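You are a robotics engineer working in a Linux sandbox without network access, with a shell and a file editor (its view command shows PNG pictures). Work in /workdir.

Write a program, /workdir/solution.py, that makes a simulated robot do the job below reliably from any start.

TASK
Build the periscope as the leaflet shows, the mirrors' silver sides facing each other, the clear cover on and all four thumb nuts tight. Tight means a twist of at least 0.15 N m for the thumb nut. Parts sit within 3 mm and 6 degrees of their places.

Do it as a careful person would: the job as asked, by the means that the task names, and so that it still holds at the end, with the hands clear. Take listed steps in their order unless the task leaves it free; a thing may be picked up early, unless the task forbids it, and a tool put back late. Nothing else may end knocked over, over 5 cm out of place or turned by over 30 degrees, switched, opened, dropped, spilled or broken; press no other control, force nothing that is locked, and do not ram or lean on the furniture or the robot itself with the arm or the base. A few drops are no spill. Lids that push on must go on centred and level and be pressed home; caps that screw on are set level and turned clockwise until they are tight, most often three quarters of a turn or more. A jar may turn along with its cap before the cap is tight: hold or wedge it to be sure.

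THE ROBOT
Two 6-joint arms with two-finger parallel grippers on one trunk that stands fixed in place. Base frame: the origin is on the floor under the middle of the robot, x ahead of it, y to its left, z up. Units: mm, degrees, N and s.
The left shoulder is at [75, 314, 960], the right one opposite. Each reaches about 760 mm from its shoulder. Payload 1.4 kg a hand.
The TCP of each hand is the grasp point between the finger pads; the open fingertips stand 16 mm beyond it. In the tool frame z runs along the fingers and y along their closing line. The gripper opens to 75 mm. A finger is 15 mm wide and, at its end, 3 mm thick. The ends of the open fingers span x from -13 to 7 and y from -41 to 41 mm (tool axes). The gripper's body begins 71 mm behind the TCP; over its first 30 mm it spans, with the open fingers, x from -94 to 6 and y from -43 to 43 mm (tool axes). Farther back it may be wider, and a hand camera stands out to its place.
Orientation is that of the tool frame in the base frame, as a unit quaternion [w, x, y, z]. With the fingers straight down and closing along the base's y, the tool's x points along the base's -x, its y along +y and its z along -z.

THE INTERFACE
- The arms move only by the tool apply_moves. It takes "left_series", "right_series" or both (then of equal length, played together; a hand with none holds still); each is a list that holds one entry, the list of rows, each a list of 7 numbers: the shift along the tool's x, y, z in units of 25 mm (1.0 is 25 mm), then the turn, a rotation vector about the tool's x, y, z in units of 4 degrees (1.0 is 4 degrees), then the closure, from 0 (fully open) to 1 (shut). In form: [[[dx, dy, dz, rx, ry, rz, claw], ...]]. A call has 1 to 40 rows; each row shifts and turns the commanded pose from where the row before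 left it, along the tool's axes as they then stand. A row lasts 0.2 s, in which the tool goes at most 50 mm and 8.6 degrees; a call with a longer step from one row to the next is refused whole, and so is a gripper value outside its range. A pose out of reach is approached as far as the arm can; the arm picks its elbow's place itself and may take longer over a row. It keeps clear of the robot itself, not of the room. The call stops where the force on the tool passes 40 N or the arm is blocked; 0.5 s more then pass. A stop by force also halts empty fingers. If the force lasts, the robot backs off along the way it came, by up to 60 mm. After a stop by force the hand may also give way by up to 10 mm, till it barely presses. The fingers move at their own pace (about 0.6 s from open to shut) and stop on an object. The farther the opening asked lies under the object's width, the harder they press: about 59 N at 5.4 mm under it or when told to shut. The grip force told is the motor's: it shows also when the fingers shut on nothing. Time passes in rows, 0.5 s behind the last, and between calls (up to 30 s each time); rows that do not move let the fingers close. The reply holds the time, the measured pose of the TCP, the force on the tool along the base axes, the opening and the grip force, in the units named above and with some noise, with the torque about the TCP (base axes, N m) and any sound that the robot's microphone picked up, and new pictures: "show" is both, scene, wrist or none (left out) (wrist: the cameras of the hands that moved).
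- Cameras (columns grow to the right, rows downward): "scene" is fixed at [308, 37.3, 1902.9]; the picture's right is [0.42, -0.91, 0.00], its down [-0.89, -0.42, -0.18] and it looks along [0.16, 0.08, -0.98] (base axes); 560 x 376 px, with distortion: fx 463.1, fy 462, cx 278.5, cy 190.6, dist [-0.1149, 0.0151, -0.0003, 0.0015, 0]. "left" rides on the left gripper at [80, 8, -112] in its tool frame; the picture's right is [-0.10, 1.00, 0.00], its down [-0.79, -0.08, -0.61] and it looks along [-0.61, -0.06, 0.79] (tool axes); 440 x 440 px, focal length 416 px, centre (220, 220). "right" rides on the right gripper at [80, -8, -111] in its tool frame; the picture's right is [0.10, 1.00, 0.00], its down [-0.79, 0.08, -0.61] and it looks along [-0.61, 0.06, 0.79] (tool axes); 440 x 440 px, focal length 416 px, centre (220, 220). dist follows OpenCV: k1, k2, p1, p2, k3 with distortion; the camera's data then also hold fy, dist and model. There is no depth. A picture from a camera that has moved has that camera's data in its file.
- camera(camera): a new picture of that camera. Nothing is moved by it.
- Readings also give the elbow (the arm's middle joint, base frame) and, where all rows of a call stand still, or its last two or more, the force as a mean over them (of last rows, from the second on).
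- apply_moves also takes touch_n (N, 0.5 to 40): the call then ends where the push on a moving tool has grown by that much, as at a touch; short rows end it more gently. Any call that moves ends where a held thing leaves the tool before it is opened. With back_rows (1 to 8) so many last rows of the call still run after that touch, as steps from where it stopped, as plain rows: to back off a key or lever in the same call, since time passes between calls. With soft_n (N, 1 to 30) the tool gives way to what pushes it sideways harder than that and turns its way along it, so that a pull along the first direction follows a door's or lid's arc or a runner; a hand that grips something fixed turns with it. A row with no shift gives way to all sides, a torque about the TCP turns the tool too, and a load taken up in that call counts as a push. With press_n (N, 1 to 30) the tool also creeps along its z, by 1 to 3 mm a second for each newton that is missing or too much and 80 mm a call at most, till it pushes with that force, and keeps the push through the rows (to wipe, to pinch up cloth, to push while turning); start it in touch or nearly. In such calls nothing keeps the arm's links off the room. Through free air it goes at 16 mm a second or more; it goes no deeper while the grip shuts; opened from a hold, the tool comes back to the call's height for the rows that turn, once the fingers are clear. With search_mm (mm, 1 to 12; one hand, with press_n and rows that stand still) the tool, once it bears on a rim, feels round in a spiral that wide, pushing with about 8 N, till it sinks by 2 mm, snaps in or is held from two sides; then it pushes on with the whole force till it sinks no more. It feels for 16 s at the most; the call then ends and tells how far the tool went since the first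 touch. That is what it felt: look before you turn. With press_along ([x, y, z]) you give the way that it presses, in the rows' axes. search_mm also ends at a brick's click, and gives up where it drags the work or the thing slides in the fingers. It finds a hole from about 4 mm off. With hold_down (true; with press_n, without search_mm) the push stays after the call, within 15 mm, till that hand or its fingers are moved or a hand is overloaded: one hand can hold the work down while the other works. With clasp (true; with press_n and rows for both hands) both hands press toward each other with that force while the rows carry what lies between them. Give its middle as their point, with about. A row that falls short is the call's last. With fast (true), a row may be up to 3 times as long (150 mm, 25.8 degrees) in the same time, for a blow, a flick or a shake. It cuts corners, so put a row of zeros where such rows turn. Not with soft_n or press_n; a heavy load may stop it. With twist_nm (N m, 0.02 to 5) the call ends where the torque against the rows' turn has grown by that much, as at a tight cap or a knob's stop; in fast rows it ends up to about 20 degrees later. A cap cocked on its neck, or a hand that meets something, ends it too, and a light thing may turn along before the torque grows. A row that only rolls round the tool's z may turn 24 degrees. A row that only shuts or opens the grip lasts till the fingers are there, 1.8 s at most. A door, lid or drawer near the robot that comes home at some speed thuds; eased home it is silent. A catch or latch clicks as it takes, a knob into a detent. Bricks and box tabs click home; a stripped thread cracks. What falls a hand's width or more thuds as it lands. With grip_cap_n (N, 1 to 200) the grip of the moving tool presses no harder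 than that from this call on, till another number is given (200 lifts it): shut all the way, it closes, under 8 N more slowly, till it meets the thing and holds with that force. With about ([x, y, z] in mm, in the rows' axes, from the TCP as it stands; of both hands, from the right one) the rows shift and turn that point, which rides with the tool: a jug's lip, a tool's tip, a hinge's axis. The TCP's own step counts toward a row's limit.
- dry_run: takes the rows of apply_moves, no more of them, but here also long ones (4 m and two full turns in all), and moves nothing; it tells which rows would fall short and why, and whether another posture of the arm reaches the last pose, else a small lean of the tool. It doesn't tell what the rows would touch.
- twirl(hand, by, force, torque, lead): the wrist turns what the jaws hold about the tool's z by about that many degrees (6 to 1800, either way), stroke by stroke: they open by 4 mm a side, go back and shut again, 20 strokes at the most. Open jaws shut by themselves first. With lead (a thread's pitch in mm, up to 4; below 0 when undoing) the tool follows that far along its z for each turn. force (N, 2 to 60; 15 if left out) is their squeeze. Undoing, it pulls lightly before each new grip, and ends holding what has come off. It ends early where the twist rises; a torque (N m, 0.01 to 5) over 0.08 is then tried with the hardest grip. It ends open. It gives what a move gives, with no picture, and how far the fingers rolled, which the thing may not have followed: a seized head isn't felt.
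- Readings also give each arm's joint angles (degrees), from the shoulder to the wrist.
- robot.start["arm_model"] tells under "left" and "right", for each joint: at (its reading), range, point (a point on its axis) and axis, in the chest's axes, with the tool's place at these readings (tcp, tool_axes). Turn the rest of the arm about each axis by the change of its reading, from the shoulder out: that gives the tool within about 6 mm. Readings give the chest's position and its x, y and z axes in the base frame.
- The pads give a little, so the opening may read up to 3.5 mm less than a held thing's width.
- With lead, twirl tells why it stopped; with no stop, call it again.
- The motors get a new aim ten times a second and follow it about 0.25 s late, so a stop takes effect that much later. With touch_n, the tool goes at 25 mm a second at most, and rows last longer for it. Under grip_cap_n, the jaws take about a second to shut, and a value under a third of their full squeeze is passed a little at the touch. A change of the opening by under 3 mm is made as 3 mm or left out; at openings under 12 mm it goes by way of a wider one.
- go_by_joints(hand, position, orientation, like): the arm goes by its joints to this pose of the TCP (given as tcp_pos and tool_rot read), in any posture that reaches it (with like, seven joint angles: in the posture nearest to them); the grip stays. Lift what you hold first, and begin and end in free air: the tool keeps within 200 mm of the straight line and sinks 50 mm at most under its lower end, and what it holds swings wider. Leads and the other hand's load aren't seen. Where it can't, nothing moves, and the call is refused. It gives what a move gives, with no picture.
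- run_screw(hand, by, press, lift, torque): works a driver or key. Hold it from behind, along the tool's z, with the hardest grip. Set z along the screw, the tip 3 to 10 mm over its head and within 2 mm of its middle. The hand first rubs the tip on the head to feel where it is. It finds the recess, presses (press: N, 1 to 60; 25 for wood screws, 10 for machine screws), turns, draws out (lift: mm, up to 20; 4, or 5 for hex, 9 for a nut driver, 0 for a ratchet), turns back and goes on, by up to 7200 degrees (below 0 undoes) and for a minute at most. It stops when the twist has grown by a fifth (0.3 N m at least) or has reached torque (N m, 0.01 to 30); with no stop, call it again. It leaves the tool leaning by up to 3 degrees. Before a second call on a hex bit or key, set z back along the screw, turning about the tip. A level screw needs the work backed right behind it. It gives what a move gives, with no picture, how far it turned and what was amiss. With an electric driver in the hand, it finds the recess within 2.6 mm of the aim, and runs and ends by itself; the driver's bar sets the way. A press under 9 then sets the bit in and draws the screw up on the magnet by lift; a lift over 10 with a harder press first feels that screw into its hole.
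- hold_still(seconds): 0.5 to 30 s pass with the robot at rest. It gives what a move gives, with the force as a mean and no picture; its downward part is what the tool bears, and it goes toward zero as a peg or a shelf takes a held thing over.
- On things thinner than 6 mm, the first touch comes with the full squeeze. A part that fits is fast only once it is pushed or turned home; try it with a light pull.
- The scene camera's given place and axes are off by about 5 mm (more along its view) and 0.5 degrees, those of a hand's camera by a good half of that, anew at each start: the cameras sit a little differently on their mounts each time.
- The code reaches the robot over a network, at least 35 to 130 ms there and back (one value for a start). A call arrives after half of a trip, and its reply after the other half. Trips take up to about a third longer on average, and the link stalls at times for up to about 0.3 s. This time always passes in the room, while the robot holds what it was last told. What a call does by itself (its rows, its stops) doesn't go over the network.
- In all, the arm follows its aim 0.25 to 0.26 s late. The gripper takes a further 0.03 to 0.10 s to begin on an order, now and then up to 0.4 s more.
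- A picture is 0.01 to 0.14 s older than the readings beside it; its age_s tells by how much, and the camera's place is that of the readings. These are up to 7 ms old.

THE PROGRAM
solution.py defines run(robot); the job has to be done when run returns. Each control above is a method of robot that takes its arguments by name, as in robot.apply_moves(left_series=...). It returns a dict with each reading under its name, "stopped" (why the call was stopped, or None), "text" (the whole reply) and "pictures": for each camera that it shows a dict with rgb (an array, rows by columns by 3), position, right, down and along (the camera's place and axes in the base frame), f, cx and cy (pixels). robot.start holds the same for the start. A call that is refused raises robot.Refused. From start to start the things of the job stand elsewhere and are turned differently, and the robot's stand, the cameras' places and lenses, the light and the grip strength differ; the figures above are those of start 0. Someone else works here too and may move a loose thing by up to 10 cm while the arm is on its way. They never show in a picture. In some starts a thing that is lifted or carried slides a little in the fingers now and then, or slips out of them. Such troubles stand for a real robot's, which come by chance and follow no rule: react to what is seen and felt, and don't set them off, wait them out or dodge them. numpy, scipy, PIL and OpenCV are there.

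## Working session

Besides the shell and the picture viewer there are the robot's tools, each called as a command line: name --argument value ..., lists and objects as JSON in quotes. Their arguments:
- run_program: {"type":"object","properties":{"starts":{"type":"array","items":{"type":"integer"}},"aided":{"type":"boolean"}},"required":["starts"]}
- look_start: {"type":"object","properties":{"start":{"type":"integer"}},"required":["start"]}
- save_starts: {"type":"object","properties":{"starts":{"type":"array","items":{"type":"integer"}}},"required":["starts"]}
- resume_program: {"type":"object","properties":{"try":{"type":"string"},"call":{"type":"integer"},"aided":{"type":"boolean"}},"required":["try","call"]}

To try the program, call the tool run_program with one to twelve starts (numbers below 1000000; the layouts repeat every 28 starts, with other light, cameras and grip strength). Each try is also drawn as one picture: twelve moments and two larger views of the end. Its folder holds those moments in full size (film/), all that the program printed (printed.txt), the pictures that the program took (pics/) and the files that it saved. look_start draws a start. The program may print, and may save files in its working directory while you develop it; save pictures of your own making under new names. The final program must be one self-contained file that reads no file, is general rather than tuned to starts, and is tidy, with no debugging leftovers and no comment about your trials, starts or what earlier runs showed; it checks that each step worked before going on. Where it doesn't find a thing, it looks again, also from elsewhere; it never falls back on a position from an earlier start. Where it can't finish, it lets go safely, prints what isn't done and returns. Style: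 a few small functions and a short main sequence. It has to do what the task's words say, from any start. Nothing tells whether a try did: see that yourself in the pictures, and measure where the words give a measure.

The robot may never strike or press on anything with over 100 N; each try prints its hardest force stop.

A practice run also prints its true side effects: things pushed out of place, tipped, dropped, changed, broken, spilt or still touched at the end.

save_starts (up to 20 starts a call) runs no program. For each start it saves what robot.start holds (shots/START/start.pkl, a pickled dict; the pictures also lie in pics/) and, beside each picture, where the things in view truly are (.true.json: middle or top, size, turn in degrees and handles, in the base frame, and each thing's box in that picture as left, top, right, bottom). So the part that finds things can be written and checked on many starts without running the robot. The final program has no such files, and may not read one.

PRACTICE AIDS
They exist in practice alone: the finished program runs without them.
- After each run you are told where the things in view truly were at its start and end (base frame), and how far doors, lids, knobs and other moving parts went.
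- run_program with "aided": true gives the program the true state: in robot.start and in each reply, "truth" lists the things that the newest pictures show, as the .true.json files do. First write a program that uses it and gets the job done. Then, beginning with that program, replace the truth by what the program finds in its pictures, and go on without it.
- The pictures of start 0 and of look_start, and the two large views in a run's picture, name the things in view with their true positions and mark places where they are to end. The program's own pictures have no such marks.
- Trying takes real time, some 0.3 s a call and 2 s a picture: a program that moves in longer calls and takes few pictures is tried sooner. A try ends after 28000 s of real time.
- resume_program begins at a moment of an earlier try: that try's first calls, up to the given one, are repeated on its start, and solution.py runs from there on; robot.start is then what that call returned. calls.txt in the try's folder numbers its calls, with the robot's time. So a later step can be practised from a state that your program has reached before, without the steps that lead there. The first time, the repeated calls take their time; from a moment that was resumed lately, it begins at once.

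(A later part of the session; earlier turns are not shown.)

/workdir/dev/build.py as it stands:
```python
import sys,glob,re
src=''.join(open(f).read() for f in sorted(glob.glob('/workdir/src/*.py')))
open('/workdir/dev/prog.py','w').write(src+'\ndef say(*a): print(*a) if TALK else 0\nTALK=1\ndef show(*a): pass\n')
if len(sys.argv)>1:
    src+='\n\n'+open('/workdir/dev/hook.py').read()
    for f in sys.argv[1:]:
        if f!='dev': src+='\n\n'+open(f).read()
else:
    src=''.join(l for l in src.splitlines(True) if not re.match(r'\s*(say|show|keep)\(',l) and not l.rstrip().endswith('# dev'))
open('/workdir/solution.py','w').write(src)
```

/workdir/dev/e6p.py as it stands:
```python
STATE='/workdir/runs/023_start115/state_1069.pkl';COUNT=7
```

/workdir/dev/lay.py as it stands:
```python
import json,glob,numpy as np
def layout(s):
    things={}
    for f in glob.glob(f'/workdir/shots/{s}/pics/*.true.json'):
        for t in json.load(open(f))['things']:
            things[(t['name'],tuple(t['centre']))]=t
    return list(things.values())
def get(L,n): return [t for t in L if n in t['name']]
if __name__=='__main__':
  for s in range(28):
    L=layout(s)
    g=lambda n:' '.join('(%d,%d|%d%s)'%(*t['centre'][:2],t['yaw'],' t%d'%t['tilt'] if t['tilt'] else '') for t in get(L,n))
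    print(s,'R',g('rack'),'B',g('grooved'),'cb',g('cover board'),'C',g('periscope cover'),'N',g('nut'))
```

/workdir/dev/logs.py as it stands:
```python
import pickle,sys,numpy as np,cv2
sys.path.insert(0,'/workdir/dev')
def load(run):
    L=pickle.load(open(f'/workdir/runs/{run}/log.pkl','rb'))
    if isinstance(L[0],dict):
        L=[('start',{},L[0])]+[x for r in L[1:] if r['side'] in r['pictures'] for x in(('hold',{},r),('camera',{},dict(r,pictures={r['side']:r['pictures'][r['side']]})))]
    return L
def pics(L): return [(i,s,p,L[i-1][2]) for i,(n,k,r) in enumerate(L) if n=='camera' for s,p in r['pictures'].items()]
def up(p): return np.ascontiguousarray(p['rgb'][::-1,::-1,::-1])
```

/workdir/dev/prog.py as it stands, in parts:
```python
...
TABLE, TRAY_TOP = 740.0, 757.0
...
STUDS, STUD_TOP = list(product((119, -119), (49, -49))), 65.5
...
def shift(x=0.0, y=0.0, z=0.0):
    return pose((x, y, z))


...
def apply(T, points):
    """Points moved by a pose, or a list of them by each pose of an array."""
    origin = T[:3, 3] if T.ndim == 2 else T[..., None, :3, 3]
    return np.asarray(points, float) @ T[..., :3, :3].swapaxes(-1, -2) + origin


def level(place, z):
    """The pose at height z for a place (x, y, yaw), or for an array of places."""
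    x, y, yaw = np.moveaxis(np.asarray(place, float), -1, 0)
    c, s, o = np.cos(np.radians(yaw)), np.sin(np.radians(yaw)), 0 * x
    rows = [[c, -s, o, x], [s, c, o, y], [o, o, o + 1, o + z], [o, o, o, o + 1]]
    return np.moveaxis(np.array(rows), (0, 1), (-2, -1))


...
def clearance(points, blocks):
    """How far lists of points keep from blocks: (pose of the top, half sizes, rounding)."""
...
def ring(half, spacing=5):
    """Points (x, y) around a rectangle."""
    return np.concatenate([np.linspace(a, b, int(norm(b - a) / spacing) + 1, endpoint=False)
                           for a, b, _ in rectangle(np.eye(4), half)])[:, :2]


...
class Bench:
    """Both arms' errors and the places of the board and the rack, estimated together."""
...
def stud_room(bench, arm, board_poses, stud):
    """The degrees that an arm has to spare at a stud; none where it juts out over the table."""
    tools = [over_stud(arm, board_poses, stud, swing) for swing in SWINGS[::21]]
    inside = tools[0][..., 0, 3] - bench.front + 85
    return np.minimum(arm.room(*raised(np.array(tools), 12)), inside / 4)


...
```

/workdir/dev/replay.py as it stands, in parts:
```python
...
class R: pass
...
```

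```bash
cd /workdir; cat src/e_parts.py; ls runs/028_start149/film
```

```text
# ---------------------------------------------------------------- walls, panes and mirrors

def part_ways(bench, groove):
    """Ways to fill a groove: the slot, and the tool's poses in the rack's and the board's frame."""
    kind, rack = GROOVES[groove][0], bench.rack
    ways = []
    for lean, slot, flip, half_turn in product((0, 10, 20), np.flatnonzero(rack.filled), (0, 180),
                                               (False, True)):
        if SLOTS[slot][0] == kind and bench.mirror_turned.get(slot, half_turn) == half_turn:
            ways.append((slot, rack.seat(slot) @ part_hold(flip, lean),
                         bench.board.seat(groove) @ part_hold(flip + 180 * half_turn, lean)))
    return ways


def slot_room(arm, rack_poses, T):
    return arm.room(rack_poses @ T, raised(rack_poses @ T, 20))


def groove_room(arm, board_poses, T):
    return arm.room(*[raised(board_poses @ T @ turn(y=pitch), height)
                      for pitch, height in product((5, -5), (0, 55))])


def can_fill(bench, grooves, poses, spare):
    """At which of these poses of the board the left arm can fill some grooves."""
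    good = np.ones(len(poses), bool)
    for groove in grooves:
        ways = part_ways(bench, groove)
        near = [way for way in ways if slot_room(bench.left, bench.rack.pose, way[1]) > 4]
        good &= np.max([groove_room(bench.left, poses, T) for _, _, T in near or ways], 0) > spare
    return good


def near_home(bench, poses, within):
    """At which of these poses the rack is near where it was found, and turned as it was."""
    return (norm(poses[:, :2, 3] - bench.home[:2], axis=1) < within) & (
        abs(wrap(bearing(poses[:, :2, 0].T) - bench.home[2])) < 5 + within / 20)


def plan_part(bench, groove):
    """Brings the board and the rack into reach, and chooses a way to fill a groove."""
    arm, rack, board = bench.left, bench.rack, bench.board
    empty = np.flatnonzero(np.logical_not(board.filled))
    bring(bench, board,
          lambda *at: can_fill(bench, empty, *at) & can_cover(bench, *at),
          lambda *at: can_fill(bench, empty, *at), lambda *at: can_fill(bench, [groove], *at))
    ways = [way for way in part_ways(bench, groove) if groove_room(arm, board.pose, way[2]) > 2]
    bring(bench, rack, lambda poses, spare: near_home(bench, poses, 130 - 5 * spare) & (
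        np.max([slot_room(arm, poses, T) for _, T, _ in ways], 0) > spare))
    return max(ways, key=lambda way: min(
        slot_room(arm, rack.pose, way[1]), groove_room(arm, board.pose, way[2]), 6))


def draw_out(bench, tray, k, T):
    """Takes the part out of slot k."""
    arm = choose(bench, bench.left)
    arm.claw = 0.4
    approach(bench, arm, tray, T, (100, 35))
    grasp(arm, tray.seen @ T, THICK, 30)
    tray.filled[k] = False
    bench.loosen(tray, 1.5)
    lift(arm, 100)


def insert(bench, tray, k, T):
    """Sets the held part into slot k, where the tool will have about pose T: one corner goes in
    first, slides to the slot's end, and the rest is lowered after it."""
    arm, kind, seat = bench.left, tray.slots[k][0], tray.seat(k)
    toward = -seat[:3, 3] if kind == "pane" else T[:3, 0]
    lead = np.sign(toward @ seat[:3, 0] + 1e-6)
    corner, hold = shift(lead * LENGTH[kind] / 2, 0, -HEIGHT / 2), inv(seat) @ T

    def tool(inset, aside, height, pitch):
        tilted = shift(-lead * inset, aside, height) @ turn(y=lead * pitch)
        return seat @ corner @ tilted @ inv(corner) @ hold

    def go(*points):
        """Returns where the leading corner then is: inset, aside and above the slot's floor."""
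        arm.move(*[tray.seen @ tool(*point) for point in points], step=2.5)
        reached = inv(tray.seen @ seat @ corner) @ arm.pose @ inv(hold) @ corner
        say('  corner', np.array(points[-1]), twist(reached), arm.force)
        return reached[:3, 3] * [-lead, 1, 1]

    views = approach(bench, arm, tray, tool(4, 0, 0, 5), (100, 65, 22),
                     (inv(hold), part_half(kind) + 2))
    hold = in_hand(views, lambda eye: held_part_edges(kind, hold, eye), hold, masked=False)
    say('in hand', kind, twist(inv(T) @ seat @ hold))
    arm.settle(tray.seen @ tool(4, 0, 14, 5))
    bench.loosen(tray, 3)
    aside = 0.0
    for guess in (0, 0, 1.5, -1.5, 3, -3):
        _, reached, height = go((4, aside + guess, 13.5, 5), (4, aside + guess, 3.5, 5))
        if height < SUNK - 2:
            break
        aside += guess - reached
    for push in (6, 11, 16):
        if go((-push, aside, 6.5, 5))[0] < -0.8:
            break
    go((-push, aside, 5, 0), (-push, aside, 1, 0), (-1, 0, 0, 0), (-1, 0, -3.5, 0))
    feet = apply(arm.pose @ inv(hold), corners(part_half(kind))[1::2])[:, 2]
    say('  feet', feet - (tray.seen @ seat @ corner)[2, 3])
    if feet.max() > (tray.seen @ seat @ corner)[2, 3] + SUNK / 2:
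        arm.relax()
        leave(arm, 85)
        return False
    release(arm, 20, 95)
    tray.filled[k] = True
    return True


def stands_well(bench, groove, view):
    off, share = seating(view, bench.board, groove)
    say('seating', groove, off, share)
    return share > 0.5 and abs(off[2]) < 2.5 and norm(off[3:]) < 4


def find_lost_part(bench, groove):
    """Looks whether a part that left the fingers has dropped into a slot or into its groove."""
    arm, kind = choose(bench, bench.left), GROOVES[groove][0]
    places = [(bench.rack, k) for k, slot in enumerate(SLOTS) if slot[0] == kind]
    for (tray, k), aside in product([*places, (bench.board, groove)], (40, -40)):
        if not tray.filled[k]:
            view = arm.look_at((tray.pose @ tray.seat(k))[:3, 3], 270, aside)
            if bench.measure(view, tray, anywhere=True) and seating(view, tray, k)[1] > 0.5:
                tray.filled[k] = True
                return
    raise Failed(f"the {kind} has fallen and does not stand where it could be taken again")


def set_part(bench, groove):
    """Fills a groove from the rack, or sets the part that is in it anew."""
    arm, board = bench.left, bench.board
    if sum(bench.rack.filled) + sum(board.filled) < len(SLOTS):
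        find_lost_part(bench, groove)
    if board.filled[groove]:
        holds = [board.seat(groove) @ part_hold(*way) for way in product((0, 180), (0, 10, 20))]
        bring(bench, board, lambda poses, spare: np.max(
            [groove_room(arm, poses, T) for T in holds], 0) > spare)
        pick = put = max(holds, key=lambda T: min(groove_room(arm, board.pose, T), 6))
        tray, slot = board, groove
    else:
        tray, (slot, pick, put) = bench.rack, plan_part(bench, groove)
    draw_out(bench, tray, slot, pick)
    try:
        if not any(insert(bench, board, groove, put) for _ in range(3)):
            raise Failed(f"the {GROOVES[groove][0]} does not go into its groove")
    except Failed:
        if arm.origin is not None:
            any(insert(bench, tray, slot, pick) for _ in range(3))
        raise
    arm.grip(75)
    view = arm.look()
    if not (bench.measure(view, board) and stands_well(bench, groove, view)):
        raise Failed(f"the {GROOVES[groove][0]} does not stand well")


def put_rack_back(bench):
    bring(bench, bench.rack, lambda poses, spare: near_home(bench, poses, 53 - 6 * spare),
          lambda poses, spare: near_home(bench, poses, 46 - spare))


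# ---------------------------------------------------------------- the cover

def cover_ways(bench):
    """Ways to carry the cover: the tool's poses in the cover's and in the board's frame."""
    ways = [(cover_hold(flip, lean), COVER_SEAT @ cover_hold(other, lean))
            for lean, flip, other in product((0, 10, 20, 30), (0, 180), (0, 180))]
    return [way for way in ways if bench.right.room(raised(bench.cover @ way[0], 15)) > 3] or ways


def can_cover(bench, poses, spare):
    """At which of these poses of the board the right arm can put the cover on."""
    rooms = [bench.right.room(raised(poses @ T, 25)) for _, T in cover_ways(bench)]
    return np.max(rooms, 0) > spare


def lift_cover(bench, pick):
    """Takes the cover by its handle."""
    arm = choose(bench, bench.right)
    arm.travel(arm.above(bench.cover @ pick, 110))
    for height in (80, 30):
        arm.move(arm.above(bench.cover @ pick, height))
        cover, share = locate([arm.look()], cover_edges, bench.cover, [3, 3, 2, 1, 1, 1.5])
        if share < 0.5:
            leave(arm, 110 - height)
            raise Failed("the cover was not where it had been")
        bench.cover = cover
    grasp(arm, cover @ pick, 2 * HANDLE[1], 50)
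    lift(arm, 130)


def lower_cover(bench, T):
    """Lowers the cover from the studs' tips until the tool has pose T.  Where it is held up, the
    hand stirs it in growing circles."""
    arm, goal, height = bench.right, bench.board.seen @ T, STUD_TOP - COVER_SEAT[2, 3]
    arm.settle(raised(goal, height + 3))
    bench.loosen(bench.board, 3)
    angles = np.radians(range(0, 361, 30))
    circle = np.c_[np.cos(angles), np.sin(angles), np.zeros((13, 3)), 0.4 * np.sin(2 * angles)]
    for radius in (0, 0, 3, 4, 6, 6, 8, 10):
        aim = raised(goal, max(height - 4, -1))
        stir = [nudged(aim, radius * v) for v in circle] if radius else [aim]
        arm.move(*stir, raised(aim, -4), step=3)
        height = gap(goal, arm.pose)[2]
        say('  thread', radius, gap(goal, arm.pose), arm.force, arm.reply['right_wrist_torque'])
        if height < 2:
            return True
    arm.relax()
    leave(arm, 60)
    return False


def fit_cover(bench):
    arm, board = bench.right, bench.board
    look_for_cover(bench)
    bring(bench, board, lambda *at: can_cover(bench, *at))
    pick, put = max(cover_ways(bench),
                    key=lambda way: min(arm.room(raised(board.pose @ way[1], 25)), 6))
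    lift_cover(bench, pick)
    hold = inv(COVER_SEAT) @ put
    for _ in range(3):
        views = approach(bench, arm, board, put, (90, 55, 28),
                         (inv(hold) @ HANDLE_PLACE, HANDLE + 2))
        seen = in_hand(views, cover_edges, hold)
        say('in hand cover', twist(inv(hold) @ seen))
        if lower_cover(bench, COVER_SEAT @ seen):
            break
    else:
        raise Failed("the cover does not go over the studs")
    release(arm, 50, 80)
    arm.grip(75)
    view, board.covered = arm.look(), True
    if not bench.measure(view, board):
        view = find_tray(bench, arm, board)
    bench.cover, share = locate([view], cover_edges, board.seen @ COVER_SEAT, [2, 2, 4, 2, 2, 1])
    off = gap(board.seen @ COVER_SEAT, bench.cover)
    say('cover seat', off, share)
    if share > 0.5 and (off[2] > 3 or norm(off[3:5]) > 2):
        board.covered = False
        raise Failed("the cover does not lie flat")
00_0s.png
01_56s.png
02_93s.png
03_148s.png
04_212s.png
05_337s.png
06_469s.png
07_685s.png
08_802s.png
09_994s.png
10_1169s.png
11_1414s.png
```

View /workdir/runs/028_start149/film.png

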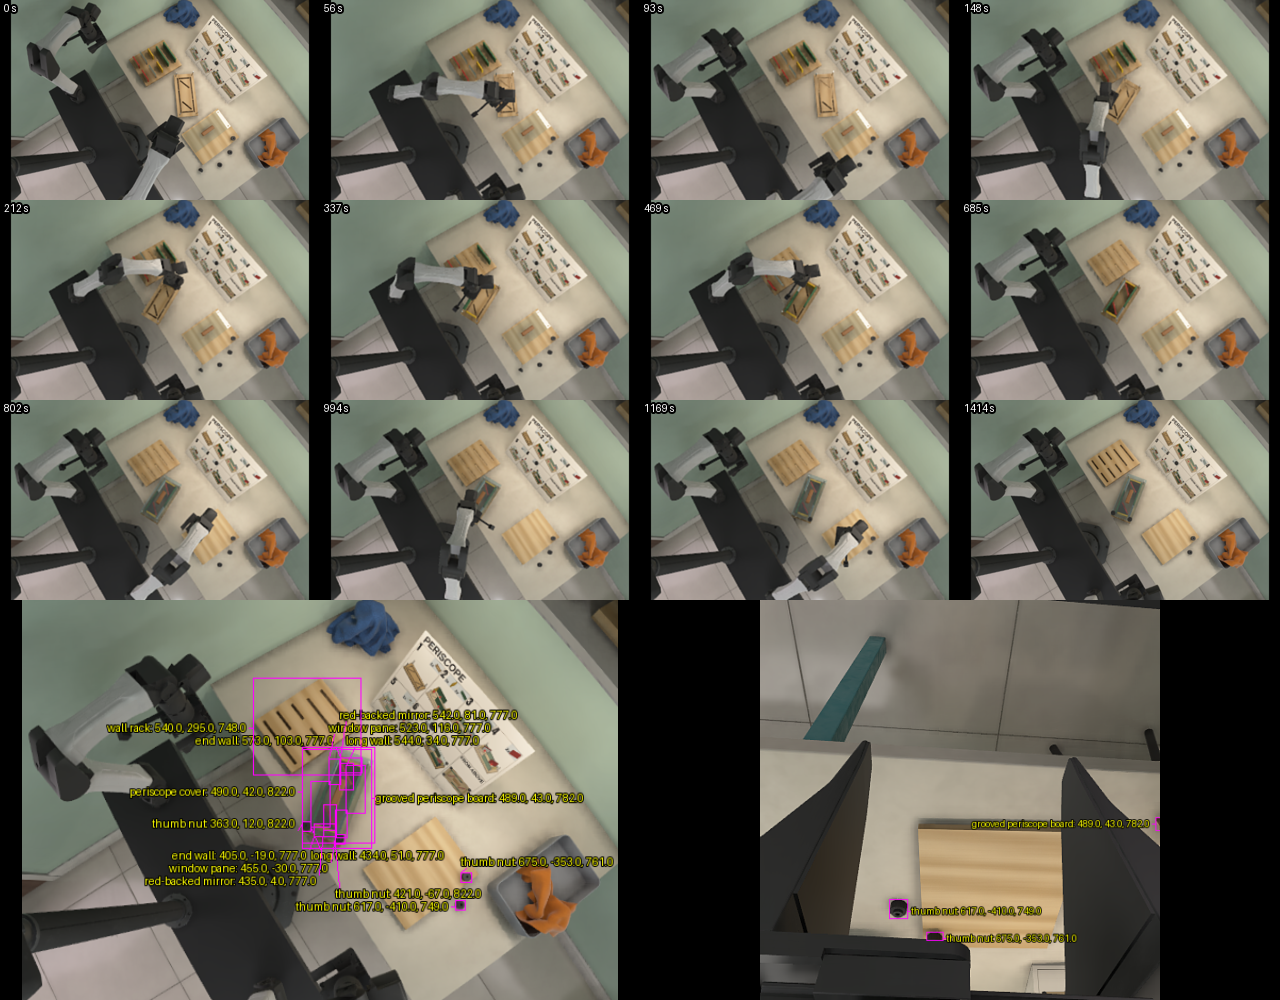

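```bash
cd /workdir; cat src/a_base.py; sed -n '/^class Bench/,$p' src/b_see.py
```

```text
"""Builds the periscope: walls, panes, mirrors, cover, thumb nuts.

Lengths are in mm and angles in degrees; poses are 4 x 4 matrices.  The hand cameras do all the
seeing.  Every picture of the board or the rack also refines the arms' joint offsets.
"""
from contextlib import contextmanager, suppress
from itertools import chain, product

import cv2
import numpy as np
from numpy.linalg import inv, norm
from scipy.ndimage import binary_dilation
from scipy.spatial.transform import Rotation

TABLE, TRAY_TOP = 740.0, 757.0
THICK, HEIGHT, SUNK = 8.0, 58.0, 10.0
LENGTH = {"end wall": 63.0, "long wall": 137.0, "pane": 75.0, "mirror": 70.0}
# In the leaflet's order.  A mirror's silver side is to face along its groove's y.
GROOVES = [(kind, s * x, s * y, angle + 90 - 90 * s) for kind, x, y, angle in (
    ("end wall", 104, 0, 90), ("long wall", -39.5, 39, 0), ("pane", 70.5, 39, 180),
    ("mirror", 66, 0, 45)) for s in (1, -1)]
SLOTS = [("long wall", 104, 0, 90), ("long wall", 52, 0, 90)] + [
    (kind, x, y, 90) for kind, x in (("end wall", 0), ("pane", -52), ("mirror", -104))
    for y in (52, -52)]
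STUDS, STUD_TOP = list(product((119, -119), (49, -49))), 65.5
# Outline of a finger in the tool frame, with y counted from its pad.
FINGER_BACK = np.array([[5.8, 2.8, 14.5], [5.91, 7.48, -12.03], [6.14, 19.45, -41.11]])
FINGER_PAD = np.array([[4, .15, 15.42], [-5.25, .12, 15.38], [-17.92, .11, 1.12],
                       [-45.13, 1.92, -29.38]])
# Cuts through a finger: tool z, how far it reaches along the tool's x, and its thickness.
FINGER_SECTIONS = [(15.5, -5.3, 2.8), (12.5, -8, 3.2), (8.5, -11.4, 3.9), (1.5, -17.6, 5.1),
                   (-5.5, -24, 6.3), (-12.5, -30, 7.7), (-20.5, -37, 11), (-29.5, -45, 15),
                   (-40, -64, 19), (-50, -83, 23), (-61, -94, 28)]
TIP = 15.5
UP, HALF_TURN = np.array([0.0, 0.0, 1.0]), np.arange(-90, 90, 4)


class Failed(Exception):
    """A step did not work."""


# ---------------------------------------------------------------- geometry

def pose(position=(0, 0, 0), rotation=np.eye(3)):
    T = np.eye(4)
    T[:3, :3], T[:3, 3] = rotation, position
    return T


def shift(x=0.0, y=0.0, z=0.0):
    return pose((x, y, z))


def turn(x=0.0, y=0.0, z=0.0):
    return pose(rotation=cv2.Rodrigues(np.radians([x, y, z]))[0])


def twist(T):
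    return np.r_[T[:3, 3], Rotation.from_matrix(T[:3, :3]).as_rotvec(degrees=True)]


def untwist(v):
    return shift(*v[:3]) @ turn(*v[3:])


def gap(A, B):
    """Shift and turn from pose A to pose B, along the base axes."""
    return np.r_[B[:3, 3] - A[:3, 3], twist(B @ inv(A))[3:]]


def nudged(T, v):
    return pose(T[:3, 3] + v[:3], (turn(*v[3:]) @ T)[:3, :3])


def apply(T, points):
    """Points moved by a pose, or a list of them by each pose of an array."""
    origin = T[:3, 3] if T.ndim == 2 else T[..., None, :3, 3]
    return np.asarray(points, float) @ T[..., :3, :3].swapaxes(-1, -2) + origin


def level(place, z):
    """The pose at height z for a place (x, y, yaw), or for an array of places."""
    x, y, yaw = np.moveaxis(np.asarray(place, float), -1, 0)
    c, s, o = np.cos(np.radians(yaw)), np.sin(np.radians(yaw)), 0 * x
    rows = [[c, -s, o, x], [s, c, o, y], [o, o, o + 1, o + z], [o, o, o, o + 1]]
    return np.moveaxis(np.array(rows), (0, 1), (-2, -1))


def unit(v):
    return v / (norm(v, axis=-1, keepdims=True) + 1e-12)


def wrap(angle, period=360):
    return (angle + period / 2) % period - period / 2


def bearing(v):
    return np.degrees(np.arctan2(v[1], v[0]))


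def facing(azimuth, lean=0.0):
    """Fingers down, the camera looking toward azimuth; lean swings the fingertips that way."""
    return turn(z=azimuth) @ turn(y=180 - lean)


def raised(T, by):
    return shift(z=by) @ T


def corners(half):
    return np.array(list(product((1, -1), repeat=3))) * half


def clearance(points, blocks):
    """How far lists of points keep from blocks: (pose of the top, half sizes, rounding)."""
    least = np.full(points.shape[:-2], np.inf)
    for T, half, rounding in blocks:
        local = apply(inv(T), points)
        beyond = abs(local[..., :2]) - half[:2]
        aside = norm(np.maximum(beyond, 0), axis=-1) + np.minimum(beyond.max(-1), 0) - rounding
        least = np.minimum(least, np.maximum(aside, local[..., 2]).min(-1))
    return least


def hand_outline(opening):
    """Points on the gripper's body, the camera and the fingers, in the tool frame."""
    points = list(product((6, -44, -94), (-43, 0, 43), (-71, -101)))
    points += [(x, y, z) for x, z in ((95, -100), (109, -118)) for y in (-29, -8, 13)]
    for z, far, thick in FINGER_SECTIONS:
        points += [(x, side * (opening / 2 + y), z)
                   for x, y, side in product((6, far / 2, far), (0, thick), (1, -1))]
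    return np.array(points)


# ---------------------------------------------------------------- the arms

class Arm:
    """One arm.  Poses are true poses: the readings corrected by the joint offsets."""

    # From the shoulder out: each joint's place in the link before it, and its axis.
    LINKS = [((0, 0, 0), 2), ((20, 0, 0), 1), ((0, 0, 264), 1), ((-60, 0, 245), 1),
             ((0, 0, 74), 0), ((0, 0, 0), 2)]
    TOOL = np.array([44, 0, 166.3])
    SAG = np.array([0, .05, .3, .4, 1, 0])

    def __init__(self, robot, side, errors, obstacles):
        self.robot, self.side, self.obstacles = robot, side, obstacles
        self.offsets, self.mount_error = errors[:6], errors[6:]
        self.root = np.r_[robot.start["arm_model"][side]["point"][0][:2],
                          robot.start["chest position"][2]]
        self.claw, self.balance = 0.0, np.ones(3, np.float32)
        self.origin = None  # where the hand took what it carries
        self.take(robot.start)
        self.command = self.reading
        camera = robot.start["pictures"][side]
        axes = Rotation.from_matrix(np.c_[camera["right"], camera["down"], camera["along"]])
        self.given_mount = inv(self.reading) @ pose(camera["position"], axes.as_matrix())

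    def chain(self, q):
        """The tool's pose and each joint's axis and place."""
        T, axes, points = pose(self.root), [], []
        for (place, k), angle in zip(self.LINKS, q):
            T = T @ pose(place, turn(*np.eye(3)[k] * angle)[:3, :3])
            axes.append(T[:3, k])
            points.append(T[:3, 3])
        return T @ pose(self.TOOL), np.array(axes), np.array(points)

    def solve(self, T):
        """The joint angles for a pose or an array of them, and the span from shoulder to wrist."""
        axes = T[..., :3, :3]
        x, y, z = np.moveaxis(T[..., :3, 3] - axes @ self.TOOL - self.root, -1, 0)
        out = bearing([x, y])
        axes = level(np.stack([x, y, -out], -1), 0)[..., :3, :3] @ axes
        axes = np.moveaxis(axes, (-2, -1), (0, 1))
        pitch = wrap(bearing(axes[::-2, 2]) - 150) + 150
        ahead = np.hypot(x, y) - 20 - 74 * np.sin(np.radians(pitch))
        above = z - 74 * np.cos(np.radians(pitch))
        span, upper, fore = np.hypot(ahead, above), 264, np.hypot(60, 245)
        bend = np.arccos(np.clip((span ** 2 - upper ** 2 - fore ** 2) / (2 * upper * fore), -1, 1))
        shoulder = bearing([above, ahead]) - bearing([upper + fore * np.cos(bend),
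                                                      fore * np.sin(bend)])
        elbow = np.degrees(bend) + bearing([245, 60])
        return np.stack([out, shoulder, elbow, pitch - shoulder - elbow,
                         -np.degrees(np.arcsin(axes[1, 2])), bearing(axes[1, 1::-1])], -1), span

    def sag(self, q):
        T, axes, at = self.chain(q)
        loads = [(apply(T, [-20, 0, -110]), 1), (at[3], .5), ((at[2] + at[3]) / 2, .8),
                 (at[2], .8), ((at[1] + at[2]) / 2, 1)]
        levers = [sum((p - at[j]) * kg for p, kg in loads[:n])
                  for j, n in enumerate((5, 5, 3, 1, 1, 1))]
        return self.SAG * (axes * np.cross(levers, -0.0098 * UP)).sum(1)

    def joints_for(self, T):
        """The joint readings at which the tool truly has pose T."""
        q = self.solve(T)[0] - self.offsets
        return q - self.sag(q)

    def room(self, *poses):
        """The degrees that the tightest joint has to spare at these poses (or arrays of them)."""
        q, span = self.solve(np.array(poses))
        _, _, elbow, pitch, yaw, roll = np.moveaxis(q - self.offsets, -1, 0)
        return np.min([(515.5 - span) / 2, 150 - elbow, elbow - 17.5, 88 - abs(pitch),
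                       70 - abs(yaw), 118 - abs(roll)], axis=(0, 1))

    @property
    def pose(self):
        return self.chain(self.bent + self.offsets)[0]

    @property
    def mount(self):
        return self.given_mount @ untwist(self.mount_error)

    def take(self, reply):
        """Keeps the readings of a reply."""
        self.reply = reply  # dev
        w, x, y, z = reply[self.side + "_tool_rot"]
        self.reading = pose(reply[self.side + "_tcp_pos"],
                            Rotation.from_quat([x, y, z, w]).as_matrix())
        self.q = self.solve(self.reading)[0]
        self.bent = self.q + self.sag(self.q)
        self.opening = reply[self.side + "_opening"]
        self.force = np.array(reply[self.side + "_force"])
        self.torque = reply[self.side + "_wrist_torque"][2]
        return reply

    def play(self, path, still=0, **options):
        """Commands the tool through a list of poses in the readings' terms."""
        rows, last = [], self.command
        for T in list(path) + [path[-1]] * still:
            rows.append([*map(float, twist(inv(last) @ T) / np.repeat([25, 4], 3)), self.claw])
            last = T
        for first in range(0, len(rows), 40):
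            series = {self.side + "_series": [rows[first:first + 40]]}
            reply = self.take(self.robot.apply_moves(**series, **options))
            cut_short = reply["stopped"] or "out of reach" in reply["text"]
            self.command = self.reading if cut_short else last
            if self.origin is not None and self.opening < 3:
                self.origin = None
                raise Failed(f"the {self.side} hand lost what it carried")
            if cut_short:
                break
        return reply

    def line(self, start, end, step):
        way = gap(start, end)
        count = int(max(norm(way[:3]) / step, norm(way[3:]) / 7)) + 1
        return [nudged(start, way * (k + 1) / count) for k in range(count)]

    def reading_for(self, T):
        return self.chain(self.joints_for(T))[0]

    def move(self, *poses, step=25, **options):
        """Goes along straight lines."""
        path = [self.command]
        for T in poses:
            path += self.line(path[-1], self.reading_for(T), step)
        return self.play(path[1:], **options)

    def over(self, way):
        """The poses of a way, raised until the hand clears all obstacles."""
        heights = way[:, 2, 3]
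        for lowest in min(heights[0], heights[-1]) + np.arange(0, 200, 10):
            poses = [self.above(T, by) if by > 0 else T for T, by in zip(way, lowest - heights)]
            if clearance(apply(np.array(poses), hand_outline(75)), self.obstacles()).min() > 18:
                break
        return poses

    def travel(self, T):
        """Goes through free air, turning the way that the joints allow."""
        self.follow()
        start, end = self.solve(self.command)[0], self.joints_for(T)
        joints = np.linspace(start, end, int(abs(end - start).max() / 6) + 2)
        way, path = np.array([self.chain(q)[0] for q in joints]), [self.command]
        for point in [*self.over(way), way[-1]]:
            if norm(gap(path[-1], point)) > 0.1 or len(path) == 1:
                path += self.line(path[-1], point, 40)
        if self.play(path[1:])["stopped"]:
            raise Failed(f"the {self.side} arm was stopped on its way")
        slack = gap(self.reading, path[-1])
        if norm(slack[:3]) > 6 or norm(slack[3:]) > 2:
            self.command = self.reading
            self.move(T)
        self.follow()

    def follow(self):
        """The robot's own command is never told, but a free hand rests close to it."""
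        self.command = nudged(self.command, gap(self.command, self.reading) / 2)

    def settle(self, T, within=0.5, tries=5):
        """Goes to T and works the joints' friction out."""
        goal = self.reading_for(T)
        self.move(T, step=8)
        for _ in range(tries):
            miss = gap(self.reading, goal)
            if norm(miss[:2]) < within and abs(miss[2]) < 2 and norm(miss[3:]) < within:
                break
            aim = nudged(self.command, miss * [0.8, 0.8, 0.6, 0.8, 0.8, 0.8])
            if norm(gap(goal, aim)[:3]) > 7:
                return
            self.play(self.line(self.command, aim, 8))
        self.command = self.reading

    def haul(self, way):
        """Drags a load along a way, bending the soft wrist against it as far as it gives."""
        bend, onward = np.zeros(6), gap(self.pose, way[-1])
        for k, T in enumerate([*way[::2], *[way[-1]] * 5]):
            q = self.joints_for(T)
            stopped = self.play(self.line(self.command, self.chain(q + bend)[0], 8))["stopped"]
            miss = gap(way[-1], self.pose)
            if stopped or k >= len(way) / 2 and (norm(miss[:2]) < 3 or miss @ onward > 0):
                break
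            bend[3:] = np.clip(bend + 0.7 * (q - self.q), -18, 18)[3:]

    def relax(self):
        """Stops pushing on whatever the tool touches."""
        self.play(self.line(self.command, self.reading, 8))

    def grip(self, opening, force=200):
        self.claw = float(np.clip(1 - opening / 75, 0, 1))
        self.play([self.command], still=1, grip_cap_n=force)
        return self.opening

    def above(self, T, height):
        """T raised, and leaning outward as far as the arm needs to get there."""
        axis = unit(np.cross(T[:3, 3] - self.root, UP))
        poses = np.array([nudged(T, np.r_[UP * height, axis * lean]) for lean in range(0, 45, 3)])
        return poses[np.minimum(self.room(poses), 3).argmax()]

    def aimed(self, target, distance, orientation):
        """The pose from which the camera sees target between the fingertips."""
        camera = orientation @ self.mount
        sight = unit(apply(orientation, [0, 0, TIP]) - camera[:3, 3])
        return shift(*(target - camera[:3, 3] - sight * distance)) @ orientation

    def look(self):
        self.take(self.robot.hold_still(seconds=0.5))
        return View(self, self.robot.camera(camera=self.side)["pictures"][self.side])

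    def look_at(self, target, distance, aside=0, lowest=TABLE + 100):
        """A view of a point, as nearly from above as the arm can get it."""
        out = bearing(target - self.root)
        poses = np.array([self.aimed(target, distance, facing(out + aside * share, lean))
                          for share in (1, 0.5) for lean in range(0, 41, 5)])
        poses[:, 2, 3] = np.maximum(poses[:, 2, 3], lowest)
        T = self.above(poses[np.minimum(self.room(poses), 3).argmax()], 0)
        self.travel(self.over(T[None])[0])
        return self.look()
class Bench:
    """Both arms' errors and the places of the board and the rack, estimated together."""

    def __init__(self, robot):
        self.robot, self.state = robot, np.zeros(33)
        arm_spread = [1.5, 3, 3, 4, 2.5, 3, 2.5, 2.5, 2.5, 0.2, 0.2, 0.2]
        self.spread = np.diag(np.r_[arm_spread * 2, [100, 100, 50] * 3] ** 2)
        self.left = Arm(robot, "left", self.state[:12], self.obstacles)
        self.right = Arm(robot, "right", self.state[12:24], self.obstacles)
        self.board = Tray("board", self.state[24:27], (262, 120, 17), GROOVES, False, STUDS)
        self.rack = Tray("rack", self.state[27:30], (260, 210, 17), SLOTS, True)
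        self.mat = Tray("cover's board", self.state[30:], (270, 210, 12))
        self.span = {self.left: np.arange(12), self.right: np.arange(12, 24),
                     self.board: np.arange(24, 27), self.rack: np.arange(27, 30),
                     self.mat: np.arange(30, 33)}
        self.cover, self.pulled, self.mirror_turned = None, np.zeros(3), {}
        self.spots, self.tightened = [], dict.fromkeys(STUDS, 0)
        for arm in (self.left, self.right):
            self.tie_offsets(arm)

    @property
    def home(self):
        """Where the rack would be if the robot had not moved it."""
        return self.rack.place - self.pulled

    @property
    def front(self):
        """The table reaches at least as far forward as the trays that were found on it."""
        return max(self.home[0] - 125, self.mat.place[0] - 155)

    def obstacles(self):
        """The board and the rack with all that may stand on them, as blocks."""
        return [(raised(tray.pose, 82), tray.half, 3)
                for tray in (self.board, self.rack) if tray.seen is not None]

    def tie_offsets(self, arm):
        """Amid its workspace an arm's offsets turn the tool but hardly shift it."""
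        T = pose(arm.root + [300, 0, -80]) @ facing(0)
        q, span = arm.solve(T)[0], self.span[arm][:6]
        _, axes, points = arm.chain(q)
        J = np.radians(np.cross(axes, T[:3, 3] - points)).T / 3.0
        spread = inv(inv(self.spread[np.ix_(span, span)]) + J.T @ J)
        self.absorb(span, -spread @ J.T @ J @ arm.sag(q), spread)

    def loosen(self, tray, by):
        """Allows for the tray having moved by about so many mm."""
        span = self.span[tray]
        self.spread[span, span] += np.square([by, by, by / 2])

    def absorb(self, span, values, spread):
        """Takes over a new estimate of a part of the state."""
        before = self.spread[np.ix_(span, span)]
        gain = self.spread[:, span] @ inv(before)
        self.state += gain @ (values - self.state[span])
        self.spread += gain @ (spread - before) @ gain.T

    def find_mount(self, view):
        """Measures where the camera sits on the hand, from the outline of the open fingers."""
        arm, edges = view.arm, Edges()
        for side, (line, outward) in product((1, -1), ((FINGER_BACK, 1), (FINGER_PAD, -1))):
            line = (line + [0, view.opening / 2, 0]) * [1, side, 1]
            for a, b in zip(line, line[1:]):
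                edges.add(a, b, [0, outward * side, 0], "dark", 0.8, spacing=2)
        given, span = inv(arm.given_mount), self.span[arm][6:]
        trials = np.array(list(product(np.arange(-8, 8.1), repeat=3)))
        at = view.pixels(given, edges.rows[:, None, :3] - trials @ given[:3, :3])
        best = trials[edges.contrast(view.rgb, at, edges.drawn(view, given)[1]).sum(0).argmax()]
        v, spread, agree, seen = fit(
            view, edges, lambda v: inv(arm.given_mount @ untwist(v)), self.state[span],
            self.spread[np.ix_(span, span)], (5, 3, 2), np.r_[best, 0, 0, 0], view.rgb)
        if agree > 0.8 * seen:
            self.absorb(span, v, spread)
        return agree > 0.8 * seen

    def register(self, view, tray, held=None, guess=None):
        """Fits a tray to a view; returns the number of agreeing points and a way to accept it."""
        arm = view.arm
        span = np.r_[self.span[arm], self.span[tray]]
        place, tip = (tray.place.copy(), 0) if guess is None else guess
        mean = np.r_[self.state[span[:12]], place, np.zeros(6)]
        spread = np.diag(np.r_[np.zeros(15), np.repeat([0.8, 0.25], 3) ** 2])
        spread[:15, :15] = self.spread[np.ix_(span, span)]
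        if guess is not None:
            spread[12:15, 12:15] += np.diag([100, 100, 50]) ** 2

        def frame(v):
            tool = arm.chain(view.bent + v[:6])[0] @ untwist(v[15:])
            return inv(tool @ arm.given_mount @ untwist(v[6:12])) @ level(v[12:15], tray.top)

        def model(v):
            camera = inv(frame(v))
            edges = tray.edges(camera[:3, 3])
            if held is not None:
                edges.hide(camera @ inv(arm.mount) @ held[0], held[1], camera[:3, 3])
            return edges

        def toward(T, v):
            """The likeliest parameters near v that give the tray pose T in the camera."""
            for _ in range(2):
                back = inv(frame(v))
                J = np.array([twist(back @ frame(v + d)) for d in np.eye(21) * 0.01]).T * 100
                v = v + spread @ J.T @ inv(J @ spread @ J.T + 0.01 * np.eye(6)) @ twist(back @ T)
            return v

        v = toward(turn(x=-tip) @ frame(mean), mean) if tip else mean
        edges = model(v)
        aside = edges.best_shift(view, frame(v), 18) / view.f
        v = toward(shift(*aside * frame(v)[2, 3]) @ frame(v), v)
        v = fit(view, edges, frame, mean, spread, (9, 6) if guess is None else (14, 9, 6), v)[0]
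        v, after, agree, seen = fit(view, model(v), frame, mean, spread, (4, 3, 2), v)
        surprise = (v - mean) @ inv(spread) @ (v - mean)

        def accept():
            tray.place[:] = place
            self.spread[np.ix_(span, span)] = spread[:15, :15]
            self.absorb(span, v[:15], after[:15, :15])
            tray.seen = view.camera @ frame(v)

        veiled = tray.covered or held
        if guess is None and tray.slots:
            enough = max(28, (0.24 if veiled else 0.4) * seen)
        else:
            enough = max(60, (0.33 if veiled else 0.55) * seen)
        return agree if agree > enough and surprise < 150 else 0, accept

    def measure(self, view, tray, held=None, anywhere=False):
        """Finds a tray in a view: near where it was, or anywhere that fits clearly better."""
        agree, accept = (0, None) if tray.seen is None else self.register(view, tray, held)
        if anywhere:
            pitch = self.span[view.arm][1:4]
            unsure = self.spread[np.ix_(pitch, pitch)].sum() > 2
            yaws = tray.place[2] + HALF_TURN
            if tray is self.rack and tray.seen is None:
                yaws = np.r_[yaws, yaws + 180]
            guesses = search([view], tray.layers(), yaws, (-6, -3, 0, 3, 6) if unsure else (0,))
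            guesses += [(guesses[0][0] + [0, 0, yaw], guesses[0][1]) for yaw in (4, -4, 8, -8)]
            results = [self.register(view, tray, held, guess) for guess in guesses]
            agree, accept = max([(1.2 * agree, accept), *results], key=lambda result: result[0])
        if agree:
            accept()
        return agree > 0

    def find_mat(self, views):
        """Finds the cover's board, which a single view may not tell from other wood."""
        guesses = search(views, self.mat.layers(), HALF_TURN, away=(self.board, self.rack))
        results = [[self.register(view, self.mat, guess=guess) for view in views]
                   for guess in guesses]
        best = max(results, key=lambda result: sum(agree for agree, _ in result))
        if sum(agree > 0 for agree, _ in best) < 2:
            return False
        max(best, key=lambda result: result[0])[1]()
        for view in views:
            self.measure(view, self.mat)
        return True
```

```bash
cd /workdir; ls runs/028_start149/state*; cat dev/rp.py | head -60; cat dev/res.sh; cat dev/replay.py | head -40; grep -n "def keep" -A25 dev/*.py | head -60
```

```text
runs/028_start149/state_0059.pkl
runs/028_start149/state_0136.pkl
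runs/028_start149/state_0175.pkl
runs/028_start149/state_0239.pkl
runs/028_start149/state_0301.pkl
runs/028_start149/state_0339.pkl
runs/028_start149/state_0381.pkl
runs/028_start149/state_0421.pkl
runs/028_start149/state_0457.pkl
runs/028_start149/state_0485.pkl
runs/028_start149/state_0526.pkl
runs/028_start149/state_0682.pkl
runs/028_start149/state_0879.pkl
"""offline replay of a logged try with the program that made it"""
import sys,os,pickle,types,tempfile
import numpy as np
class Done(BaseException): pass
class Tape:
    Refused=type('Refused',(Exception,),{})
    def __init__(s,L,upto=None): s.L=L;s.start=L[0][2];s.i=0;s.upto=upto or len(L)-1
    def __getattr__(s,n):
        def f(**k):
            s.i+=1
            if s.i>s.upto: raise Done
            assert s.L[s.i][0]==n,(s.i,n,s.L[s.i][0])
            return s.L[s.i][2]
        return f
def module(run):
    src=open(f'/workdir/runs/{run}/solution.py').read().split('# ---- development hooks')[0]
    m=types.ModuleType('m');exec(src+'\ndef say(*a): pass\ndef show(*a): pass\ndef keep(*a): pass\n',m.__dict__);return m
def tape(run,upto=None): return Tape(pickle.load(open(f'/workdir/runs/{run}/log.pkl','rb')),upto)
def play(m,t):
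    try: m.run(t)
    except Done: pass
np.set_printoptions(precision=2,suppress=True,linewidth=200)
#!/bin/bash
# res.sh RUN CALL COUNT
printf "STATE='/workdir/runs/$1/state_%04d.pkl';COUNT=$3\n" $2 > /workdir/dev/e6p.py
python /workdir/dev/build.py /workdir/dev/e6p.py /workdir/dev/${4:-e6}.py
import sys;sys.path.insert(0,'/workdir/dev')
from logs import *
import prog as P, lay, os
from prog import *
np.set_printoptions(precision=2,suppress=True,linewidth=200)
class R: pass
def views(run,upto=18):
    """calibrate on the first pictures, return bench and all views"""
    L=load(run);r=R();r.start=L[0][2];b=Bench(r);V={};ok={}
    for i,side,p,rep in pics(L):
        arm=getattr(b,side);arm.take(rep);v=View(arm,p)
        if not ok.get(side):
            arm.balance=arm.balance*v.balance();ok[side]=b.find_mount(v);v=View(arm,p)
        if i<=upto:
            b.measure(v,b.board)
            if side=='left': b.measure(v,b.rack)
        V[i]=v
        if i==26: print(run,'mat',b.find_mat([w for w in V.values() if w.arm is b.right]),b.mat.place,[t['centre'][:2]+[t['yaw']+90] for t in lay.get(lay.layout(int(run.split('start')[1])),'cover board')])
    return b,V
def overlay(view,edges,T,txt='',s=1):
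    im=np.uint8(np.where(np.isnan(view.clear),view.rgb*.8+[25,0,25],view.rgb))[:,:,::-1]
    im=cv2.resize(im,None,fx=s,fy=s,interpolation=cv2.INTER_CUBIC)
    if edges is not None and len(edges.rows):
        at,n=edges.drawn(view,T);f,g,iv=edges.seek(view.clear,at,n,2)
        for p,q,ok,i in zip(at,f,g,iv):
            if i: cv2.circle(im,tuple(np.round((p+.5)*s-.5).astype(int)),1,(0,255,0) if ok and norm(p-q)<1.3 else (255,0,0),-1)
    im=im[::-1,::-1].copy();cv2.putText(im,txt,(4,16),0,.5,(0,255,255),1);return im
class Still(View):
    camera=None
    def __init__(s,t):
        s.i,s.side,rgb,s.bent,s.opening,s.f,s.centre,s.camera,s.mount,m=t
        s.rgb=rgb.astype(np.float32);s.clear=s.rgb.copy();s.clear[m]=np.nan
def stills():
    D=pickle.load(open('/workdir/dev/d007.pkl','rb'))
    return {s:[Still(t) for t in D[s][0]] for s in D}
dev/hook.py:67:def keep(b,steps):
dev/hook.py-68-    D=dict(start=_LOG[0][2],state=b.state,left=len(steps),n=_N[0],b={k:getattr(b,k) for k in _BK},
dev/hook.py-69-      arms=[{k:getattr(a,k) for k in _AK} for a in(b.left,b.right)],trays=[{k:getattr(a,k) for k in _TK} for a in(b.board,b.rack,b.mat)])
dev/hook.py-70-    _pk.dump(D,open(f'state_{_N[0]:04d}.pkl','wb'));say('TIME',b.left.reply['time_s'],b.right.reply['time_s'],'real %.0f cpu %.0f'%(_time.time()-_T0,_time.process_time()))
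dev/hook.py-71-_T0=_time.time()
dev/hook.py-72-def restore(robot,f):
dev/hook.py-73-    D=_pk.load(open(f,'rb'));now=robot.start;robot.start=D['start'];_LOG[0]=('start',{},D['start']);b=Bench(robot);b.state[:]=D['state'];_N[0]=D['n']
dev/hook.py-74-    b.__dict__.update(D['b'])
dev/hook.py-75-    for o,d in zip((b.left,b.right,b.board,b.rack,b.mat),D['arms']+D['trays']): o.__dict__.update(d)
dev/hook.py-76-    for a in(b.left,b.right): a.take(now);a.command=a.reading
dev/hook.py-77-    return b,job()[-D['left']:] if D['left'] else []
--
dev/rp.py:17:    m=types.ModuleType('m');exec(src+'\ndef say(*a): pass\ndef show(*a): pass\ndef keep(*a): pass\n',m.__dict__);return m
dev/rp.py-18-def tape(run,upto=None): return Tape(pickle.load(open(f'/workdir/runs/{run}/log.pkl','rb')),upto)
dev/rp.py-19-def play(m,t):
dev/rp.py-20-    try: m.run(t)
dev/rp.py-21-    except Done: pass
dev/rp.py-22-np.set_printoptions(precision=2,suppress=True,linewidth=200)
```

```bash
cd /workdir/dev; sed -n 55,80p hook.py; cat > k3.py <<'EOF'
from replay import *
import time
P.TALK=0
def bench(f):
    D=pickle.load(open(f,'rb'));r=R();r.start=D['start'];b=Bench(r);b.state[:]=D['state'];b.__dict__.update(D['b'])
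    for o,d in zip((b.left,b.right,b.board,b.rack,b.mat),D['arms']+D['trays']): o.__dict__.update(d)
    return b
if __name__=='__main__':
  for c in ('0526','0682','0879'):
    b=bench(f'/workdir/runs/028_start149/state_{c}.pkl')
    print(c,b.board.place,b.rack.place,b.home,b.mat.place,b.front,b.board.nuts)
    tray=b.board
    blocks=[o.block for o in (b.rack,b.mat)]+[(shift(-35) @ level(b.home, TRAY_TOP), b.rack.half + [35, 0, 0], 0)]
    outline = np.pad(ring(tray.half, 20), ((0, 0), (0, 1)))
    print([clearance(apply(level(tray.place,TABLE),outline),[k]) for k in blocks])
    print([(s,stud_room(b,b.right,tray.pose,s).round(1),stud_room(b,b.left,tray.pose,s).round(1)) for s in STUDS])
EOF
python k3.py
```

```text
_wrap('insert',lambda r,b,t,k,T,*a:(r,t.name,k))
_locate=locate
def locate(views,model,*a,**k):
    r=_locate(views,model,*a,**k)
    if len(views)==1: cv2.imwrite(f'o{_N[0]:04d}_loc.jpg',overlay(*_LAST[:3],f'{_N[0]} {r[1]:.2f}'))
    return r

_fn=find_nut
def find_nut(views,*a):
    T=_fn(views,*a);say('find_nut',None if T is None else (T[:3,3],T[:3,2]))
    v=views[-1];cv2.imwrite(f'o{_N[0]:04d}_nut.jpg',overlay(v,None if T is None else nut_edges(apply(inv(T),v.camera[:3,3])),None if T is None else inv(v.camera)@T,f'{_N[0]}'));return T
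_AK=('claw','balance','given_mount','command');_TK=('filled','covered','nuts','seen');_BK=('spread','cover','pulled','mirror_turned','spots','tightened')
def keep(b,steps):
    D=dict(start=_LOG[0][2],state=b.state,left=len(steps),n=_N[0],b={k:getattr(b,k) for k in _BK},
      arms=[{k:getattr(a,k) for k in _AK} for a in(b.left,b.right)],trays=[{k:getattr(a,k) for k in _TK} for a in(b.board,b.rack,b.mat)])
    _pk.dump(D,open(f'state_{_N[0]:04d}.pkl','wb'));say('TIME',b.left.reply['time_s'],b.right.reply['time_s'],'real %.0f cpu %.0f'%(_time.time()-_T0,_time.process_time()))
_T0=_time.time()
def restore(robot,f):
    D=_pk.load(open(f,'rb'));now=robot.start;robot.start=D['start'];_LOG[0]=('start',{},D['start']);b=Bench(robot);b.state[:]=D['state'];_N[0]=D['n']
    b.__dict__.update(D['b'])
    for o,d in zip((b.left,b.right,b.board,b.rack,b.mat),D['arms']+D['trays']): o.__dict__.update(d)
    for a in(b.left,b.right): a.take(now);a.command=a.reading
    return b,job()[-D['left']:] if D['left'] else []
0526 [454.39  65.12  25.75] [547.41 300.23   3.41] [558.96 296.76   0.32] [ 554.46 -238.51  -86.97] 433.95936360286737 {}
[np.float64(18.873504623692696), np.float64(92.14776241352536), np.float64(15.82214535551023)]
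[((119, 49), np.float64(-92.1), np.float64(-11.1)), ((119, -49), np.float64(-80.5), np.float64(-45.3)), ((-119, 49), np.float64(-5.6), np.float64(-6.1)), ((-119, -49), np.float64(5.0), np.float64(4.5))]
0682 [448.72  66.76  26.15] [547.4  300.71   3.46] [558.95 297.25   0.37] [ 555.47 -238.07  -86.94] 433.9478399685913 {(-119, -49): 12}
[np.float64(16.67883021693362), np.float64(95.59570533211931), np.float64(13.995431739946781)]
[((119, 49), np.float64(-90.7), np.float64(-7.8)), ((119, -49), np.float64(-79.0), np.float64(-42.2)), ((-119, 49), np.float64(-7.0), np.float64(-7.5)), ((-119, -49), np.float64(3.8), np.float64(3.3))]
0879 [496.6   48.51  37.02] [547.39 300.87   3.49] [558.94 297.41   0.41] [ 556.92 -238.19  -87.03] 433.9448153011872 {(-119, -49): 12, (-119, 49): 12}
[np.float64(21.430508591406095), np.float64(34.92174622470997), np.float64(17.41419583032487)]
[((119, 49), np.float64(-99.4), np.float64(-21.5)), ((119, -49), np.float64(-98.3), np.float64(-61.0)), ((-119, 49), np.float64(5.9), np.float64(5.5)), ((-119, -49), np.float64(15.0), np.float64(-20.1))]
```

```bash
cd /workdir/dev; python - <<'EOF'
import lay
L=lay.layout(9)
for n in ('grooved','rack','cover board'):
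    print([(t['name'],t['centre'],t['yaw'],t.get('size')) for t in lay.get(L,n)])
EOF
python k2.py 9; ls ../runs/028_start149 | grep -v -E '^o0|^state'; grep "cover's board" ../runs/028_start149/dbg.txt | cut -c1-120 | awk 'NR%3==0' | head -20
```

```text
[('grooved periscope board', [590.0, 11.0, 782.0], -118.0, [262.0, 120.0, 83.0])]
[('wall rack', [549.0, 288.0, 748.0], -90.0, [210.0, 260.0, 17.0])]
[('cover board', [576.0, -271.0, 746.0], -88.0, [210.0, 270.0, 12.0])]
9 br(-150,30,-24)L20 rl(-30,0,0)L0 rl(-50,0,6)L0 | rl(70,0,-6)L0[-119.   36.] | | bl(-10,-40,-126)L10 bl(0,10,168)L0 bl(0,0,6)L0 | l0 r3 r2 r3 r2 l1 l0 l1 [-10.   0.   0.] [430.  11.  86.] 12s
calls.txt
calls2.txt
dbg.txt
film
film.png
log.pkl
pics
printed.txt
solution.py
[56] measure r cover's board False [61, 123] [ 553.44 -236.56  -86.66] d [0. 0. 0.] local 
[541] measure r cover's board True [143, 189] [ 554.4  -238.52  -86.98] d [-0.06 -0.01 -0.01] local [-0.05 -0.28 -0.15 -
[541] measure r cover's board False [51, 168] [ 554.73 -238.38  -86.96] d [0. 0. 0.] local 
[551] measure r cover's board True [135, 219] [ 555.14 -237.98  -86.92] d [0.35 0.01 0.02] local [ 0.11  0.53  3.36  0.1
[579] measure r cover's board False [19, 60] [ 555.14 -237.98  -86.92] d [0. 0. 0.] local 
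[724] measure r cover's board True [100, 135] [ 556.42 -238.46  -86.99] d [ 0.13 -0.02 -0.01] local [ 0.53 -0.3  -0.01 -
[727] measure r cover's board True [80, 87] [ 556.64 -238.3   -86.98] d [0.22 0.16 0.01] local [ 0.59  0.36  0.55  0.09 
[750] measure r cover's board True [77, 81] [ 556.62 -238.27  -87.01] d [-0.02 -0.03 -0.01] local [-0.03 -0.16 -0.04  0.
[774] measure r cover's board True [76, 78] [ 556.44 -238.12  -87.  ] d [ 0.03 -0.08 -0.01] local [-0.08 -0.59 -0.13 -0.
```

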